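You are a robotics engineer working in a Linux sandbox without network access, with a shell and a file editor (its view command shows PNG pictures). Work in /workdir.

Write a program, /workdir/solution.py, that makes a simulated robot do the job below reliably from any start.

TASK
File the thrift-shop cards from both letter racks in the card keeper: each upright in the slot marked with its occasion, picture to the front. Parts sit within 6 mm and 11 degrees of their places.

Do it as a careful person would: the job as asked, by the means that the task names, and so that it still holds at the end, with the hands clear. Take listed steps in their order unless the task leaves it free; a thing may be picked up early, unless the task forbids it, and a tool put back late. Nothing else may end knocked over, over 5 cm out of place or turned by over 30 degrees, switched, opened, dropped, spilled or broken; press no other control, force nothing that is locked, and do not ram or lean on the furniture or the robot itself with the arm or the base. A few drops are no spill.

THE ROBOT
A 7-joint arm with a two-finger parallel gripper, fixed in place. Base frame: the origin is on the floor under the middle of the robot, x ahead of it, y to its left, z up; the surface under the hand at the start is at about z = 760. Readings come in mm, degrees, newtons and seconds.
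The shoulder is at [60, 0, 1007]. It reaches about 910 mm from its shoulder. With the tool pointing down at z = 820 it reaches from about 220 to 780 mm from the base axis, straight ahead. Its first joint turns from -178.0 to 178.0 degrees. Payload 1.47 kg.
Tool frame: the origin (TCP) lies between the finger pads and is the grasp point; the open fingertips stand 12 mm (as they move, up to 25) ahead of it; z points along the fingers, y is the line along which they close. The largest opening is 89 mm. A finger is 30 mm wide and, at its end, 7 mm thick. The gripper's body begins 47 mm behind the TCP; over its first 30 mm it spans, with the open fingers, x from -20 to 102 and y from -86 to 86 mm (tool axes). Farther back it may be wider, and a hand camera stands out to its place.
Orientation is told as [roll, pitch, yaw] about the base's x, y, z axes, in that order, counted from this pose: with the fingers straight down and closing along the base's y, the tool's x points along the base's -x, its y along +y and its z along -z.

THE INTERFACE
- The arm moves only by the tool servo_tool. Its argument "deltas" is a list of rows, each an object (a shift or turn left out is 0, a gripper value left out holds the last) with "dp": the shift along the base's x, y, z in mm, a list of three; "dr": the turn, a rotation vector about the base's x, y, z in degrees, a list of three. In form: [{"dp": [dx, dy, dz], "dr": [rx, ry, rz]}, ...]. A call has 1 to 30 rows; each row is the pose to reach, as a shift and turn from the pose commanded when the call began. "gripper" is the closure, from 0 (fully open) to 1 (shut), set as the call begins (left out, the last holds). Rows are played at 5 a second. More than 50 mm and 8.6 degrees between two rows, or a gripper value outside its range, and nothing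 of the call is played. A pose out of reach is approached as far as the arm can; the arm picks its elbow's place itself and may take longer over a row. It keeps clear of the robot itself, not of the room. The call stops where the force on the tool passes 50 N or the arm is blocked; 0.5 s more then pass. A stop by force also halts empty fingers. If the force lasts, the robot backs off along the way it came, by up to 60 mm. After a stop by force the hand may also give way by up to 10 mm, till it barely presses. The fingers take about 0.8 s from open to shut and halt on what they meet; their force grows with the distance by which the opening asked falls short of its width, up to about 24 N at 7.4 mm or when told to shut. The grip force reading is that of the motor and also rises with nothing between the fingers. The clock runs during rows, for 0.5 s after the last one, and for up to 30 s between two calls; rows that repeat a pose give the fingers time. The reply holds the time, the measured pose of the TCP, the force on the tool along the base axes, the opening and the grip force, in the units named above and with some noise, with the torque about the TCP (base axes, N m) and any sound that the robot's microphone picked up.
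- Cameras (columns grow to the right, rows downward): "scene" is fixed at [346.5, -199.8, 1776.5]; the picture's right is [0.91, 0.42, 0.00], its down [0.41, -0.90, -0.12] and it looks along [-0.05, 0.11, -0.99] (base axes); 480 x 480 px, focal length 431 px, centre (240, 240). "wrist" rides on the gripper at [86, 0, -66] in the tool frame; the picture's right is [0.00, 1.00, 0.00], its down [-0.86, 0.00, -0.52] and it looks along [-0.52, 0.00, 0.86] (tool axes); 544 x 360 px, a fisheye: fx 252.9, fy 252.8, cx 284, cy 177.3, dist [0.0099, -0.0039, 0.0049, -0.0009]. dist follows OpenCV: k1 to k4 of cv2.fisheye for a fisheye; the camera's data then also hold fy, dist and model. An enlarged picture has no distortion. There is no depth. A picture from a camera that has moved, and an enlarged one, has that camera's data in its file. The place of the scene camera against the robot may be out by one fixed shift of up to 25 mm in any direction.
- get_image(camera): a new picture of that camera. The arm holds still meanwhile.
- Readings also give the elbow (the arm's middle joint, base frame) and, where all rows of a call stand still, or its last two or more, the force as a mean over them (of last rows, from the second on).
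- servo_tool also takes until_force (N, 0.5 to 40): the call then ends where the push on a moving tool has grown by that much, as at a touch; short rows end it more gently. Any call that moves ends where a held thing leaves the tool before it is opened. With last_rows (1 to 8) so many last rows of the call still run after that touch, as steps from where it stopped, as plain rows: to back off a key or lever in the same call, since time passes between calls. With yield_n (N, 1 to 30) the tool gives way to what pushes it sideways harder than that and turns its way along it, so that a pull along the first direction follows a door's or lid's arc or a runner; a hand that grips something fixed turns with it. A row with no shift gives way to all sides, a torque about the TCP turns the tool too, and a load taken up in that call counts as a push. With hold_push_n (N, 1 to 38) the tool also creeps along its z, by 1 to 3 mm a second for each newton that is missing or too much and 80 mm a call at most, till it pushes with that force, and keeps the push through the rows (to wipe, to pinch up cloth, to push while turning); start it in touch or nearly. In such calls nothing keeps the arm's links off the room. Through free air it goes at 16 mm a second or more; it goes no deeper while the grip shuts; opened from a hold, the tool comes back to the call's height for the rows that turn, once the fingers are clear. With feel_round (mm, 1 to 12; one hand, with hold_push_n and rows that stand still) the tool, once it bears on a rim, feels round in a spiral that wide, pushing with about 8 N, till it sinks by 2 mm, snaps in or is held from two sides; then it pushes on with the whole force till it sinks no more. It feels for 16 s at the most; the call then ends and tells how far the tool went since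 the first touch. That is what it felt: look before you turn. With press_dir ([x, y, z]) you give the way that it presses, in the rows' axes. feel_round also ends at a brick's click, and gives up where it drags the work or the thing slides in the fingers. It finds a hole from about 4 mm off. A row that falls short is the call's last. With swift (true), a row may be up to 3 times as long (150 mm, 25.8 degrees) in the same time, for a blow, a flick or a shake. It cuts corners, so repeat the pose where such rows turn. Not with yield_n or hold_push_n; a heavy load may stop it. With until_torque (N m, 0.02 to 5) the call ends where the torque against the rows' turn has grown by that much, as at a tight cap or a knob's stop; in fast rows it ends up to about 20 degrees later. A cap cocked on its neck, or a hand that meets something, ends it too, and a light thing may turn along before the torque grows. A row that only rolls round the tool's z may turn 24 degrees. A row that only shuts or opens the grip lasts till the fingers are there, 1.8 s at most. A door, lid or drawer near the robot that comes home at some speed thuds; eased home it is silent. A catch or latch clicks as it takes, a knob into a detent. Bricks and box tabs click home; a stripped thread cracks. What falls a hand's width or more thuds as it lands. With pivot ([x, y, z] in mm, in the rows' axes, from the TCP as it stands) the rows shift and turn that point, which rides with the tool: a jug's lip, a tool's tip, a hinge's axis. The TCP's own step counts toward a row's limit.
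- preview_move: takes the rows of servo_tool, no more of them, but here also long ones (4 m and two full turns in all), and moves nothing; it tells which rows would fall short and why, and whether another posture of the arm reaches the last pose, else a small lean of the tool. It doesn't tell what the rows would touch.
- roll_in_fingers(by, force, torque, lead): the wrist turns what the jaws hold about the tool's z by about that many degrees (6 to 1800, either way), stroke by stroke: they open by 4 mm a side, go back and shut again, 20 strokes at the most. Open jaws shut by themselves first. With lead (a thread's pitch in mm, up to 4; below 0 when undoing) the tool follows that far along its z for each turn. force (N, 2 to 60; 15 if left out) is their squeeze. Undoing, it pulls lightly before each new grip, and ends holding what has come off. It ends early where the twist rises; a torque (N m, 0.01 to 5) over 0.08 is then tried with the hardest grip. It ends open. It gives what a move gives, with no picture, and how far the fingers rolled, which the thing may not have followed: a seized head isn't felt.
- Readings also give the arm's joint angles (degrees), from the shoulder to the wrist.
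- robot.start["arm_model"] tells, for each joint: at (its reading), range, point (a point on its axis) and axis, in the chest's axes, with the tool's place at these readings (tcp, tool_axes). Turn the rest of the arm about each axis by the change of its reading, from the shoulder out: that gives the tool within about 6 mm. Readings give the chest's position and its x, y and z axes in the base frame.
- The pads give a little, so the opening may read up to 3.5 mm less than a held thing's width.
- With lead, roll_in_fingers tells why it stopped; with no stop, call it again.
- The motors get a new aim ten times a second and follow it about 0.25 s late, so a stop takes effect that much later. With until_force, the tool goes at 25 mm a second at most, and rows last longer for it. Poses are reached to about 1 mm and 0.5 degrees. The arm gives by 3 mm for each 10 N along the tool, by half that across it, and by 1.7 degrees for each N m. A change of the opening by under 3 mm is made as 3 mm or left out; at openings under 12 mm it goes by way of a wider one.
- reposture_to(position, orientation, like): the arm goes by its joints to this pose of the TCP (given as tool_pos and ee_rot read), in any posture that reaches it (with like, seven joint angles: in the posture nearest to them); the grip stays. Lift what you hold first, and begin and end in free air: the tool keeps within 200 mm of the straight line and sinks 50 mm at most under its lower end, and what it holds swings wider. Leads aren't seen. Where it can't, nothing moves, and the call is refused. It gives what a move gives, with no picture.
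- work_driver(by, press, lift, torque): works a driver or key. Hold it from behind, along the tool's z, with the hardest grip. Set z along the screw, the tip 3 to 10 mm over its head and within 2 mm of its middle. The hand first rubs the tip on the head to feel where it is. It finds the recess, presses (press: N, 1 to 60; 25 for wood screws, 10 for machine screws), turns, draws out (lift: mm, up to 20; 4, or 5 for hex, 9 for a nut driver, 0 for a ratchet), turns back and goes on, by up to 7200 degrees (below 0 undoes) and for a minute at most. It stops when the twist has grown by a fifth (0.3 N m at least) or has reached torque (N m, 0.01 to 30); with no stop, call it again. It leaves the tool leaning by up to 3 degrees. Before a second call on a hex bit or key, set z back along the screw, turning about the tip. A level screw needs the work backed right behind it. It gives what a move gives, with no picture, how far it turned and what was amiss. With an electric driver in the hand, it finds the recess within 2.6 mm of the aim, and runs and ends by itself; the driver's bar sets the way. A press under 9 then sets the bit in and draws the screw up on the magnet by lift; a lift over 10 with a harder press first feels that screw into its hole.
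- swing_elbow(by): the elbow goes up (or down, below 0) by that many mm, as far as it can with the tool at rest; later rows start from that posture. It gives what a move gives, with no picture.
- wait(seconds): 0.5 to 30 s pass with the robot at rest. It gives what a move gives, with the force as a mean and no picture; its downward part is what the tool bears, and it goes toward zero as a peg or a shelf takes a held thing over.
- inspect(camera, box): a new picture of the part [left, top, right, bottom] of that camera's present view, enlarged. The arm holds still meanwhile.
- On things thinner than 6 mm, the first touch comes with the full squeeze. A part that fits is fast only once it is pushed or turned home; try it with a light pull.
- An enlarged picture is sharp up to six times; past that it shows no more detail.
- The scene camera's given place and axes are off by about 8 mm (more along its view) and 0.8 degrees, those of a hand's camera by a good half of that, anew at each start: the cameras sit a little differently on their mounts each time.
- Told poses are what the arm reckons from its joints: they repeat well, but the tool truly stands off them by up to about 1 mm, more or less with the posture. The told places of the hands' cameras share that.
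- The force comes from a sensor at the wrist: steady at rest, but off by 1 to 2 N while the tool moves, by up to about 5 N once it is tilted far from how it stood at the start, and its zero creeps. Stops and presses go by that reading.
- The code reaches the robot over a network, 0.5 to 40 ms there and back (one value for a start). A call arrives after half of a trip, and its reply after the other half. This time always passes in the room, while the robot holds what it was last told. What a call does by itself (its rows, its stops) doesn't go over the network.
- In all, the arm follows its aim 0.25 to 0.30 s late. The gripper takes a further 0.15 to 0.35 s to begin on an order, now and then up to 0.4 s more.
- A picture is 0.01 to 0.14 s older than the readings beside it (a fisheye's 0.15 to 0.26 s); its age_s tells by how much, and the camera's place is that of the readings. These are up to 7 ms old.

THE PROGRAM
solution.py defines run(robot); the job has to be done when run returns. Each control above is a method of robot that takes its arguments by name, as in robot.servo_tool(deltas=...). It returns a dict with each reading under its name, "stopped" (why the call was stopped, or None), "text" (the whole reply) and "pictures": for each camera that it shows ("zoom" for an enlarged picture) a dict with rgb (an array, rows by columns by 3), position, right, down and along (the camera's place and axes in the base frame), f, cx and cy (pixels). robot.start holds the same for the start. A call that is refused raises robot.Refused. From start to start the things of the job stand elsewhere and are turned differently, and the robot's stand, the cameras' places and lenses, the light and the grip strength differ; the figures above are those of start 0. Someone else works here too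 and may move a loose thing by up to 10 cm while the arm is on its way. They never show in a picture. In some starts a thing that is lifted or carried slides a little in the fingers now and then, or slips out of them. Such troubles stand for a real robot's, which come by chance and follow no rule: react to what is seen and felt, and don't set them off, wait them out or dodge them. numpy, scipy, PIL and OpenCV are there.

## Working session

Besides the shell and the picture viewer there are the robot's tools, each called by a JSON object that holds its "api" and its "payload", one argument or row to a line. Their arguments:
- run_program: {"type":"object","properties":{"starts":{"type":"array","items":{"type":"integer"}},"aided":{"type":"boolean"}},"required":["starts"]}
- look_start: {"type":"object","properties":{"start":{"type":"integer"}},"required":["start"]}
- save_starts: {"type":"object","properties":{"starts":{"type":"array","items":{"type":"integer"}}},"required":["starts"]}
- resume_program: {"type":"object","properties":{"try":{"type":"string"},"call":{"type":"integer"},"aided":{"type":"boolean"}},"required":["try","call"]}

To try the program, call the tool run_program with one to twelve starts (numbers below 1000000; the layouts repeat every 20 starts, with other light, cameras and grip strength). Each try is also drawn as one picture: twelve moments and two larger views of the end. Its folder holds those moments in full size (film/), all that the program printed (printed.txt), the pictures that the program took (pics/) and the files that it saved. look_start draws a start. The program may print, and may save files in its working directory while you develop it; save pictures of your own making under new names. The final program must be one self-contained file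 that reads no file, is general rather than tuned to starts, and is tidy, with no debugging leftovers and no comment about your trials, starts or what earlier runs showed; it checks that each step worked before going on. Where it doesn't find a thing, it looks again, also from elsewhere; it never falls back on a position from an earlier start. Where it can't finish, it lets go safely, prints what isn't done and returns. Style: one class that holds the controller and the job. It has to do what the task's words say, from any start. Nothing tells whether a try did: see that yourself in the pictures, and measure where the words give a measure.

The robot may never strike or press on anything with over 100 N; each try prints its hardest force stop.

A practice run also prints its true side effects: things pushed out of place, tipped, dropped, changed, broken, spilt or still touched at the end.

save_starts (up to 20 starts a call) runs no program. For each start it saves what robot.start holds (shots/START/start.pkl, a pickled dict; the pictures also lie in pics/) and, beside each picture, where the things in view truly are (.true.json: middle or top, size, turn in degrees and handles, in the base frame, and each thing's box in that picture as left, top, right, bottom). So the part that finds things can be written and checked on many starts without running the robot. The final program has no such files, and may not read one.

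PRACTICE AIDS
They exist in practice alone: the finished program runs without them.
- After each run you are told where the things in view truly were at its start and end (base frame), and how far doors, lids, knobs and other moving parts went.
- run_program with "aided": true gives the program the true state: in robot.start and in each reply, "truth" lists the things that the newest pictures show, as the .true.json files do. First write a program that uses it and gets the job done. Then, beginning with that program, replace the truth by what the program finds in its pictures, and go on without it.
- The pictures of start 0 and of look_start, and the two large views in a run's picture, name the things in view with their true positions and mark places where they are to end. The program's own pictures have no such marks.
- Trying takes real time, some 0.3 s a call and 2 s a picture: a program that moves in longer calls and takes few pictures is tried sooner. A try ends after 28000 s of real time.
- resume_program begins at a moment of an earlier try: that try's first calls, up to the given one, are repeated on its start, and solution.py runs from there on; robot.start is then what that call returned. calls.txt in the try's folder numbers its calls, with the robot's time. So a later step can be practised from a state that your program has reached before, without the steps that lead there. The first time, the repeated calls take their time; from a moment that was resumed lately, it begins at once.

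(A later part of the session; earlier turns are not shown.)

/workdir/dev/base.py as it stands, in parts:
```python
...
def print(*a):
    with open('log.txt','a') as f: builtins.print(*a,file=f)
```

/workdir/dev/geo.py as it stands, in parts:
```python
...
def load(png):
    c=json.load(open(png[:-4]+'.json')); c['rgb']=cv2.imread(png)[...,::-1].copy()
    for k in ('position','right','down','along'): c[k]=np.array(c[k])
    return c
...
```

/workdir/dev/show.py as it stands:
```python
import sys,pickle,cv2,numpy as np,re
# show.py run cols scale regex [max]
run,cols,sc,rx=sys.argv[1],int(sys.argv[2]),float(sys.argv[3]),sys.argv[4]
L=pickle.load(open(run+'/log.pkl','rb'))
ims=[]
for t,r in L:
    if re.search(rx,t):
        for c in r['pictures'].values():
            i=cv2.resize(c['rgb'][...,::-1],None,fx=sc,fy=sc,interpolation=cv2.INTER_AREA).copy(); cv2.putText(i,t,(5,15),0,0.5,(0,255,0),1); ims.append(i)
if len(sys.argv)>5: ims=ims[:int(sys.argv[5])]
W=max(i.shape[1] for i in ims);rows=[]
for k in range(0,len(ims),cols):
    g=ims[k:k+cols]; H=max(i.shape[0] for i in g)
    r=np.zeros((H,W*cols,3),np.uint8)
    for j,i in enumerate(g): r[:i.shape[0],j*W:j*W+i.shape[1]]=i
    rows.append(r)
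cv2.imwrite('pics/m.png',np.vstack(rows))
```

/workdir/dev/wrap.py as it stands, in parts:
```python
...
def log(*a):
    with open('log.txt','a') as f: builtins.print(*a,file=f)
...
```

```bash
cd /workdir; cat runs/007_start0/log.txt | cut -c1-200
```

```text
calib True [12, 12, 12, 12, 12, 12] [2.8  1.53 3.84] [-0.07  0.43 -0.39] [480.0, -140.0, 776.0]
    keeper [ 479.55 -140.59  793.07    0.01]
  STOP 27.6 [408.8, 150.9, 1123.1] {'gripper': 0.0} stopped in row 4: the arm was blocked (arm near the robot's body); the commanded pose is n
    edge [1.46] [403.34 144.47 891.57  -7.99]
    edge [1.42] [463.17 139.11 915.57  -7.99]
    edge [1.41] [435.29 149.08 903.57  -7.99]
    edge [1.32] [493.16 136.92 903.57  -7.99]
    edge [0.84] [556.54 128.03 909.57  -7.99]
    edge [0.62] [512.84 126.08 921.57  -7.99]
    edge [0.43] [362.93 -59.21 903.57   8.01]
    edge [0.41] [535.29 137.18 909.57 -13.99]
    fit [ 0.   -0.35  0.   -0.3   6.8 ] [0.88 0.84]
card halloween None err [-0.12  0.19 -0.51] -0.3
    fit [-0.8  -0.15  1.75  0.    6.1 ] [0.88 0.85 0.83 0.89]
    card [389.12 146.04 767.03  -8.29]
    keeper [ 479.52 -140.91  793.07    0.05]
    holdscore [54.54] [48.19] [76]
    hold [-2.   -1.25 -0.22]
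    holderr [-0.7  -1.54  1.15] 1 1.4
  STOP 57.6 [436.6, -197.3, 912.0] {'until_force': 2.5} stopped in row 7: the force on the tool changed by as much as was asked; the commanded pos
    depth [24.45]
    holdscore [55.56] [51.49] [87]
    hold [-0.02 -0.06 -0.1 ]
    holderr [-0.33 -2.18  1.02] 1 0.1
    depth [2.56]
    fit [-7.6   0.5   0.   -0.15 -3.8 ] [0.52 0.56]
  FILED halloween True [-4.  -0.5] 3 [768.0, 895.0] bias 0
    fit [-3.3  -9.15  0.    0.    6.2 ] [0.83 0.45]
card thank-you None err [-2.66  0.14  5.18] 0.0
    fit [ 1.8   0.15 -4.   -0.45  5.9 ] [0.82 0.45 0.74 0.86]
    card [419.64 142.29 773.24  -8.44]
    keeper [ 479.23 -140.6   793.07    0.05]
    holdscore [53.01] [55.75] [91]
    hold [ 0.47  0.4  -0.52]
    holderr [-0.04 -0.61  0.73] 0 0.6
    depth [1.67]
    fit [ 1.6 -0.   0.   0.   0.3] [0.7  0.85]
  FILED thank-you True [1.  0.5] 0 [768.0, 895.0] bias 1
    fit [ 3.7  -5.65  0.   -0.15  3.2 ] [0.88 0.73]
card christmas None err [ 7.92  0.39 -6.4 ] -0.1
    fit [-2.1   5.85  4.25 -0.35  6.8 ] [0.87 0.34 0.07 0.7 ]
    edge [1.53] [492.19 129.99 909.57  -7.99]
    edge [1.5] [462.62 135.15 903.57  -7.99]
    edge [1.35] [522.17 127.8  915.57  -7.99]
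    edge [0.83] [548.51 114.01 909.57  -7.99]
    fit [ 0.4   0.5   0.   -0.15  6.  ] [0.87 0.83]
card new home None err [ 0.63 -0.4  -0.52] -0.1
    fit [-1.1  -0.15  2.5   0.15  6.3 ] [0.87 0.82 0.79 0.89]
    card [448.17 137.53 779.83  -7.99]
    keeper [ 479.42 -140.44  793.07    0.04]
    holdscore [54.15] [55.91] [91]
    hold [-0.52  0.5  -0.35]
    holderr [-0.38 -0.13  2.72] 0 0.6
    depth [3.26]
    fit [-10.4    0.65   0.    -0.15  -5.3 ] [0.49 0.56]
  FILED new home True [-5.   0.5] 5 [768.0, 895.0] bias 1.5
    fit [ 0.4   1.15  0.   -0.15  6.8 ] [0.88 0.85]
card christmas None err [ 0.33  0.18 -0.45] -0.1
    fit [-1.2  -0.15  2.5   0.    5.8 ] [0.88 0.86 0.8  0.9 ]
    card [478.83 132.91 785.72  -8.14]
    keeper [ 479.33 -140.52  793.07    0.04]
    holdscore [54.95] [57.9] [93]
    hold [-0.96  0.8  -0.3 ]
    holderr [ 0.19 -0.83  1.85] 0 0.6
    depth [2.89]
    fit [ 1.5   8.15  0.    0.15 -1.6 ] [0.81 0.84]
  FILED christmas True [1.  0.5] 0 [768.0, 895.0] bias 2
    fit [ 6.3  12.85  0.   -0.15  6.4 ] [0.75 0.8 ]
card valentine None err [  5.45   3.47 -12.01] -0.1
    fit [-2.4  -0.65  4.75  0.15  6.1 ] [ 0.73  0.79  0.12 -0.04]
    edge [1.37] [522.17 127.8  915.57  -7.99]
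    edge [0.86] [548.37 113.02 909.57  -7.99]
    fit [ 6.5  14.3   0.   -0.15  6.4 ] [0.74 0.79]
card valentine None err [  5.65   3.93 -11.98] -0.1
    fit [1.3  0.5  1.75 0.   5.6 ] [0.76 0.77 0.01 0.01]
    edge [1.38] [ 432.4  -394.35  903.57    8.01]
    edge [1.36] [ 402.83 -399.52  891.57    8.01]
    edge [1.16] [ 462.24 -391.16  909.57    8.01]
    edge [1.1] [ 372.13 -403.84  891.57    8.01]
    edge [0.74] [ 494.74 -406.78  915.57    8.01]
    edge [0.7] [ 607.32 -531.41  921.57  -13.99]
    edge [0.42] [ 631.01 -409.51  897.57   12.01]
    fit [ 3.2  -1.85  0.    0.65  7.2 ] [0.8  0.47]
card good luck None err [ 2.   -1.3  -6.23] -0.3
    fit [  0.4  -13.    -1.     0.45   6.8 ] [0.73 0.05 0.04 0.44]
    edge [1.35] [ 402.83 -399.52  897.57    8.01]
    edge [1.33] [ 432.26 -393.36  903.57    8.01]
    edge [1.18] [ 462.24 -391.16  909.57    8.01]
    edge [1.1] [ 373.12 -403.7   891.57    8.01]
    edge [0.75] [ 493.36 -389.8   915.57    8.01]
    edge [0.72] [ 607.32 -531.41  921.57  -13.99]
    edge [0.52] [ 623.1  -372.35  897.57   12.01]
    edge [0.44] [ 353.49 -220.63  909.57   -9.99]
    fit [ 0.6 -1.7  0.   0.5  8.4] [0.77 0.44]
card wedding None err [-2.24 -0.34 -0.59] -0.5
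    fit [-0.5  -0.3   1.    0.35  6.3 ] [0.77 0.43 0.67 0.34]
    card [ 359.73 -407.82  766.33    8.86]
    keeper [ 479.42 -140.63  793.07    0.02]
    holdscore [56.55] [50.16] [145]
    hold [ 0.04 -7.34  0.11]
    holderr [ 0.31  6.06 -0.55] 0 7.0
  STOP 274.6 [524.0, -87.8, 909.2] {'until_force': 2.5} stopped in row 10: the force on the tool changed by as much as was asked; the commanded po
    depth [19.6]
    holdscore [55.84] [14.74] [173]
  STOP 287.7 [525.2, -87.9, 909.5] {'until_force': 2.5} stopped in row 10: the force on the tool changed by as much as was asked; the commanded po
    depth [19.89]
    holdscore [55.3] [19.65] [95]
    hold [ 0.5  -0.9   0.01]
    holderr [-0.22  7.45 -1.57] 7 1.1
  STOP 300.7 [524.1, -86.4, 908.9] {'until_force': 2.5} stopped in row 11: the force on the tool changed by as much as was asked; the commanded po
    depth [18.79]
    holdscore [54.82] [21.98] [176]
  STOP 313.8 [524.2, -89.7, 909.2] {'until_force': 2.5} stopped in row 11: the force on the tool changed by as much as was asked; the commanded po
    depth [19.09]
    holdscore [54.97] [34.55] [166]
    hold [ 2.75 -9.79 -0.1 ]
    holderr [ 0.34 16.77 -6.64] 8 9.7
  STOP 327.8 [524.6, -84.8, 904.0] {'until_force': 2.5} stopped in row 15: the force on the tool changed by as much as was asked; the commanded po
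    depth [11.14]
    fit [ 3.7   9.65  0.    0.   -3.6 ] [0.23 0.03]
  FILED wedding True [-17.   53.5] 90 [792.0, 793.0] bias 2.5
    fit [ 1.   -1.15  0.    1.15  7.4 ] [0.81 0.5 ]
card good luck None err [-1.15 -0.64 -0.56] 0.2
    fit [-1.1  -0.    2.5  -0.35  6.3 ] [0.81 0.47 0.72 0.79]
    card [ 389.12 -402.83  773.83    8.81]
    keeper [ 479.42 -140.63  793.07    0.02]
    holdscore [53.63] [53.45] [88]
    hold [ 0.37 -0.02 -0.25]
    holderr [-0.16  0.03  0.83] 0 0.3
    depth [1.47]
    fit [-2.   -0.1   0.   -0.15 -0.7 ] [0.71 0.81]
  FILED good luck True [-2.  -0.5] 1 [768.0, 895.0] bias -1.5
    fit [  0.5  -14.15   0.     3.4   -1.2 ] [-0.03  0.06]
    edge [1.34] [ 431.84 -390.39  903.57    8.01]
    edge [1.15] [ 462.38 -392.15  909.57    8.01]
    edge [0.72] [ 607.32 -531.41  921.57  -13.99]
    edge [0.72] [ 493.36 -389.8   915.57    8.01]
    edge [0.56] [ 481.85 -272.28  921.57    4.01]
    edge [0.51] [ 627.98 -397.49  897.57   10.01]
    edge [0.46] [ 356.85 -213.1   915.57   -9.99]
    fit [-2.4  -6.8   0.    4.45 -8.  ] [0.03 0.1 ]
done 6
```

View /workdir/runs/007_start0/film.png

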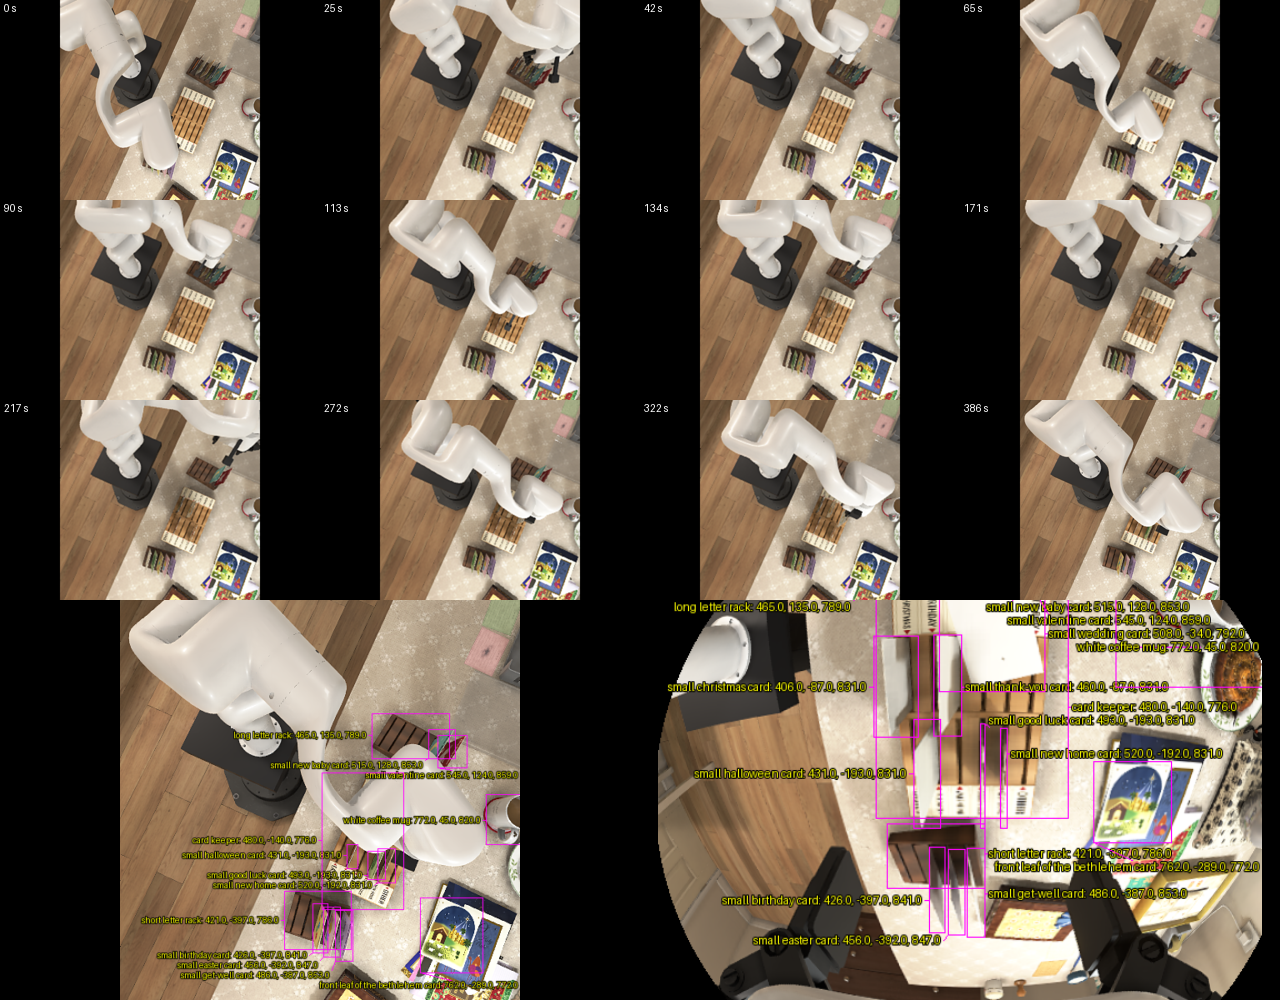

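```bash
cd /workdir; python3 dev/show.py runs/007_start0 4 0.5 'survey' 8; cp pics/m.png pics/m1.png; python3 dev/show.py runs/007_start0 6 0.5 'measure_hold' 12; python3 -c "
import pickle
L=pickle.load(open('runs/007_start0/log.pkl','rb'))
for t,r in L[:20]:
    p=r['pictures']['zoom']; print(t,p['rgb'].shape,round(p['f']))
"; head -40 runs/007_start0/moves.txt | cut -c1-260
```

```text
sight_keeper None (544, 544, 3) 412
sight_keeper None (544, 544, 3) 421
sight_keeper None (544, 544, 3) 323
sight_keeper None (544, 544, 3) 414
sight_keeper None (544, 544, 3) 421
sight_keeper None (544, 544, 3) 437
survey None (544, 544, 3) 382
survey None (544, 544, 3) 380
examine None (544, 544, 3) 653
pick halloween (544, 544, 3) 692
check_keeper halloween (544, 544, 3) 763
measure_hold halloween (544, 544, 3) 521
measure_hold halloween (544, 544, 3) 531
stands_filed halloween (544, 544, 3) 593
examine halloween (544, 544, 3) 658
pick thank-you (544, 544, 3) 695
check_keeper thank-you (544, 544, 3) 771
measure_hold thank-you (544, 544, 3) 521
stands_filed thank-you (544, 544, 3) 591
examine thank-you (544, 544, 3) 659
1.4 4 {'gripper': 0.0} [370.0, -260.3, 1104.2] [0.0, 0.0, 0.0] err [0. 0. 0.] [0. 0. 0.] [0.0, -0.2, 0.0] 89.0 [-35.7, -13.9, -3.7, 109.0, -0.9, 84.9, 140.9] 476 None
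7.1 14 {} [405.1, -136.9, 1013.6] [0.1, 0.2, 90.1] err [-0.32 -0.1  -0.1 ] [-0.1  0.2 -0.1] [0.0, -0.1, 0.1] 89.0 [-17.8, -20.5, -3.2, 129.7, -1.4, 70.9, 69.6] 389 None
8.9 6 {} [545.5, -135.3, 1013.2] [-0.1, -0.1, 89.9] err [ 0.08 -0.5   0.3 ] [ 0.1 -0.1  0.1] [0.2, 0.1, 0.0] 89.0 [-15.2, 5.1, -0.4, 103.3, 0.1, 71.6, 74.4] 497 None
12.4 14 {} [478.8, -141.9, 1024.0] [0.1, 0.1, -180.0] err [-0.12 -0.1  -0.5 ] [-0.1  0.1  0. ] [0.2, 0.1, -0.1] 89.0 [-15.5, -7.1, -3.0, 115.3, -0.4, 71.7, -18.4] 451 None
15.9 14 {} [413.1, -144.8, 1013.9] [0.0, -0.1, -90.0] err [-0.02  0.1  -0.4 ] [-0.  -0.1 -0. ] [0.2, 0.3, 0.1] 89.0 [-7.8, -19.0, -12.6, 127.9, -4.5, 70.7, -108.3] 397 None
17.8 6 {} [535.2, -146.6, 1013.6] [0.0, -0.1, -90.0] err [ 0.18  0.2  -0.1 ] [-0.  -0.1 -0. ] [0.0, 0.3, 0.2] 89.0 [-5.5, 3.9, -12.0, 104.7, 0.7, 71.4, -107.7] 492 None
19.4 5 {} [476.7, -219.4, 997.8] [0.1, 19.8, -90.1] err [ 0.28 -0.3  -0.5 ] [-0.13 -0.2   0.09] [0.0, 0.0, 0.2] 89.0 [-17.5, 8.4, -19.7, 101.8, 18.6, 83.0, -131.5] 501 None
26.4 28 {'gripper': 0.0} [454.9, 148.3, 1126.1] [4.1, -0.2, 90.0] err [-0.11 -0.07 -0.08] [-0.1 -0.2  0. ] [0.2, 0.3, 0.0] 89.0 [-24.6, -8.7, 39.9, 97.1, 6.8, 93.5, 104.9] 518 None
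27.6 5 {'gripper': 0.0} [408.8, 150.9, 1123.1] [-8.2, 0.0, 90.4] err [ -2.72 -30.19   3.4 ] [-7.8  -0.08 -0.38] [-0.9, 1.8, 2.0] 89.0 [-21.2, -31.1, 33.3, 116.4, 15.3, 82.3, 98.0] 395 stopped in row 4: the arm was blocked (arm near the robot's body); the comma
30.8 6 {'gripper': 0.0} [339.1, 175.8, 984.6] [0.8, 0.1, 81.6] err [ 2.9  -2.03  1.97] [-0.8   0.1   0.42] [0.2, -0.1, 0.2] 89.0 [-16.5, -37.5, 39.8, 138.9, 24.2, 73.9, 108.0] 341 None
32.4 5 {'gripper': 0.797752808988764} [403.2, 141.1, 944.6] [0.6, -0.2, 81.2] err [ 3.01 -2.01  2.06] [-0.6  -0.2   0.51] [0.1, 0.1, 0.1] 17.9 [-24.4, -23.8, 42.7, 137.6, 18.5, 62.0, 105.5] 349 None
33.7 3 {} [402.8, 140.6, 926.4] [0.6, -0.2, 81.2] err [ 3.41 -2.31  2.  ] [-0.6  -0.2   0.51] [0.3, 0.2, 0.2] 17.9 [-24.6, -22.3, 43.8, 139.8, 18.4, 58.6, 105.8] 339 None
36.3 10 {'until_force': 3} [402.8, 141.1, 886.0] [0.6, -0.2, 81.2] err [ 2.92 -2.24  2.4 ] [-0.6  -0.2   0.51] [0.1, 0.2, 0.2] 17.9 [-25.5, -17.6, 46.8, 143.5, 17.2, 50.5, 107.5] 321 None
37.8 5 {} [392.1, 142.3, 887.0] [0.6, -0.2, 81.2] err [ 3.27 -2.32  1.97] [-0.6  -0.2   0.51] [0.1, 0.1, 0.1] 17.9 [-23.9, -20.1, 46.0, 145.1, 19.1, 51.2, 106.8] 313 None
39.8 4 {'gripper': 1.0} [392.1, 142.3, 887.0] [0.6, -0.2, 81.2] err [ 3.27 -2.32  1.97] [-0.6  -0.2   0.51] [0.1, -0.1, 0.2] 0.6 [-23.9, -20.1, 46.0, 145.1, 19.1, 51.2, 106.8] 313 None
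42.3 10 {'until_force': 3} [392.5, 142.9, 927.0] [0.6, -0.2, 81.2] err [ 2.62 -2.63  1.97] [-0.6  -0.2   0.51] [0.1, 0.1, 0.2] 0.6 [-22.7, -24.4, 42.8, 141.2, 19.6, 59.2, 105.7] 331 None
44.1 6 {} [391.8, 142.3, 1059.4] [0.6, -0.2, 81.2] err [ 3.31 -2.02  2.17] [-0.6  -0.2   0.51] [0.0, 0.3, 0.1] 0.6 [-23.8, -29.6, 36.4, 123.2, 17.6, 82.3, 105.0] 415 None
46.8 11 {} [436.0, -196.9, 1059.5] [0.5, 0.0, 89.6] err [ 3.8  -1.43  2.07] [-0.5  -0.    0.41] [0.0, 0.2, -0.1] 0.6 [-36.0, -10.4, 7.7, 112.7, 1.2, 78.0, 61.7] 459 None
48.0 3 {} [436.0, -196.8, 1034.6] [0.5, 0.0, 89.6] err [ 3.35 -1.43  1.97] [-0.5  -0.    0.45] [-0.1, 0.1, 0.1] 0.6 [-35.8, -10.3, 7.6, 116.6, 1.2, 74.0, 61.7] 443 None
49.3 3 {} [436.5, -196.9, 1032.5] [0.4, 1.3, 89.7] err [ 3.4  -1.92  2.14] [-0.63  0.04  0.35] [0.1, 0.3, 0.1] 0.6 [-35.7, -10.7, 8.0, 117.6, 0.2, 72.8, 62.5] 438 None
53.0 16 {'until_force': 3} [436.8, -197.5, 965.7] [0.4, 1.3, 89.6] err [ 4.01 -2.22  1.96] [-0.63  0.04  0.45] [0.1, 0.1, 0.1] 0.6 [-35.3, -8.4, 7.9, 126.3, -0.2, 61.8, 63.0] 400 None
55.8 11 {'until_force': 3} [436.6, -196.8, 920.7] [0.4, 1.3, 89.6] err [ 3.3  -2.02  2.44] [-0.63  0.04  0.45] [0.2, 0.3, 0.0] 0.6 [-35.0, -5.5, 7.9, 131.1, -0.7, 54.2, 63.6] 379 None
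57.6 17 {'until_force': 2.5} [436.6, -197.3, 912.0] [0.4, 1.3, 89.6] err [  4.25  -2.1  -18.34] [-0.63  0.04  0.45] [0.2, 0.1, 0.7] 0.6 [-34.9, -4.7, 7.8, 131.8, -0.8, 52.7, 63.7] 367 stopped in row 7: the force on the tool changed by as much as was asked; the
58.8 3 {} [436.1, -197.1, 926.7] [0.4, 1.3, 89.6] err [-0.2  0.5  0.3] [ 0.  0. -0.] [0.3, 0.0, 0.1] 0.6 [-34.9, -6.0, 7.6, 130.6, -0.6, 55.2, 63.5] 386 None
60.3 5 {} [434.6, -193.2, 1034.5] [-0.4, 1.3, 90.1] err [-0.25 -0.03  0.06] [ 0.18  0.04 -0.05] [0.0, 0.1, 0.1] 0.6 [-34.2, -11.9, 6.7, 118.6, 0.5, 72.4, 62.1] 438 None
61.5 3 {} [434.6, -193.1, 1034.5] [-0.4, 1.3, 90.1] err [-0.35 -0.03  0.04] [ 0.08 -0.02 -0.05] [0.1, 0.1, 0.1] 0.6 [-34.2, -11.9, 6.7, 118.6, 0.5, 72.4, 62.1] 438 None
65.3 16 {'until_force': 3} [434.8, -193.3, 967.5] [-0.4, 1.3, 90.2] err [-0.15 -0.23  0.04] [ 0.08 -0.02 -0.15] [0.1, 0.0, 0.1] 0.6 [-33.8, -9.7, 6.6, 127.5, 0.2, 61.2, 62.5] 399 None
68.0 11 {'until_force': 3} [434.7, -193.1, 922.9] [-0.4, 1.3, 90.2] err [-0.36 -0.13  0.14] [ 0.08 -0.02 -0.15] [0.1, 0.1, 0.0] 0.6 [-33.6, -6.8, 6.6, 132.2, -0.2, 53.6, 62.9] 378 None
72.0 17 {'until_force': 2.5} [434.4, -193.3, 893.7] [-0.4, 1.3, 90.1] err [-0.15  0.17 -0.16] [ 0.08 -0.02 -0.05] [-0.1, 0.2, 0.3] 0.6 [-33.5, -4.2, 6.5, 134.8, -0.6, 48.5, 63.3] 367 None
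73.5 12 {'until_force': 2} [434.5, -193.3, 890.1] [-0.4, 1.2, 90.1] err [-0.    0.03 -6.56] [ 0.08 -0.12 -0.05] [0.1, 0.0, 0.4] 0.6 [-33.4, -3.9, 6.5, 135.0, -0.7, 48.0, 63.4] 363 stopped in row 5: the force on the tool changed by as much as was asked; the com
74.7 3 {} [434.6, -193.3, 890.1] [-0.4, 1.3, 90.2] err [-0.16 -0.03  0.5 ] [ 0.08 -0.02 -0.15] [0.1, 0.1, 0.3] 0.6 [-33.4, -3.9, 6.5, 135.0, -0.7, 47.9, 63.4] 365 None
76.4 4 {'gripper': 0.8539325842696629} [434.6, -193.3, 890.1] [-0.4, 1.3, 90.2] err [-0.16 -0.03  0.5 ] [ 0.08 -0.02 -0.15] [0.1, 0.0, 0.3] 12.8 [-33.4, -3.9, 6.5, 135.0, -0.7, 47.9, 63.4] 365 None
78.3 7 {} [434.6, -193.1, 930.7] [-0.4, 1.3, 90.2] err [-0.35 -0.03 -0.11] [ 0.08 -0.02 -0.15] [0.0, 0.2, 0.1] 12.8 [-33.2, -7.4, 6.2, 131.4, -0.2, 55.0, 62.9] 381 None
79.7 4 {} [434.9, -168.3, 984.7] [0.0, 0.2, 90.2] err [-0.15 -0.36 -0.13] [ 0.    0.2  -0.15] [0.0, 0.1, 0.1] 12.8 [-31.7, -12.0, 7.1, 126.7, 1.4, 65.1, 64.4] 403 None
82.5 11 {'gripper': 0.0} [368.8, 184.3, 999.0] [0.1, 0.2, 82.0] err [-0.64  0.73 -0.43] [-0.1   0.2   0.01] [0.2, -0.1, 0.0] 89.0 [-15.3, -29.8, 38.8, 132.9, 18.9, 72.2, 111.6] 371 None
84.2 5 {'gripper': 0.797752808988764} [429.2, 140.8, 958.7] [-0.1, 0.1, 82.1] err [-0.1   0.06 -0.05] [ 0.1   0.1  -0.09] [0.0, 0.1, 0.2] 18.2 [-21.4, -17.9, 39.2, 132.5, 12.5, 62.1, 108.4] 376 None
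85.5 3 {} [430.8, 141.1, 934.7] [-0.1, 0.1, 81.6] err [-0.46  0.4  -0.06] [ 0.1   0.1  -0.04] [0.1, 0.0, 0.2] 18.2 [-21.8, -15.6, 40.5, 134.8, 11.7, 57.7, 109.8] 365 None
88.0 10 {'until_force': 3} [431.0, 140.6, 894.8] [-0.1, 0.1, 81.6] err [ 0.01  0.13 -0.16] [ 0.1   0.1  -0.04] [0.2, -0.1, 0.4] 18.2 [-22.3, -11.2, 42.3, 138.6, 9.6, 50.1, 111.7] 348 None
89.6 5 {} [420.8, 142.1, 895.7] [-0.1, 0.1, 81.6] err [ 0.02 -0.05 -0.52] [ 0.1   0.1  -0.04] [0.2, 0.1, 0.1] 18.2 [-21.2, -13.6, 41.9, 140.2, 11.5, 50.6, 110.9] 340 None
91.3 4 {'gripper': 1.0} [420.9, 142.1, 895.7] [-0.1, 0.1, 81.6] err [ 0.   -0.15 -0.52] [ 0.1   0.1  -0.04] [0.2, 0.1, 0.0] 0.6 [-21.2, -13.6, 41.9, 140.2, 11.5, 50.5, 110.9] 340 None
```

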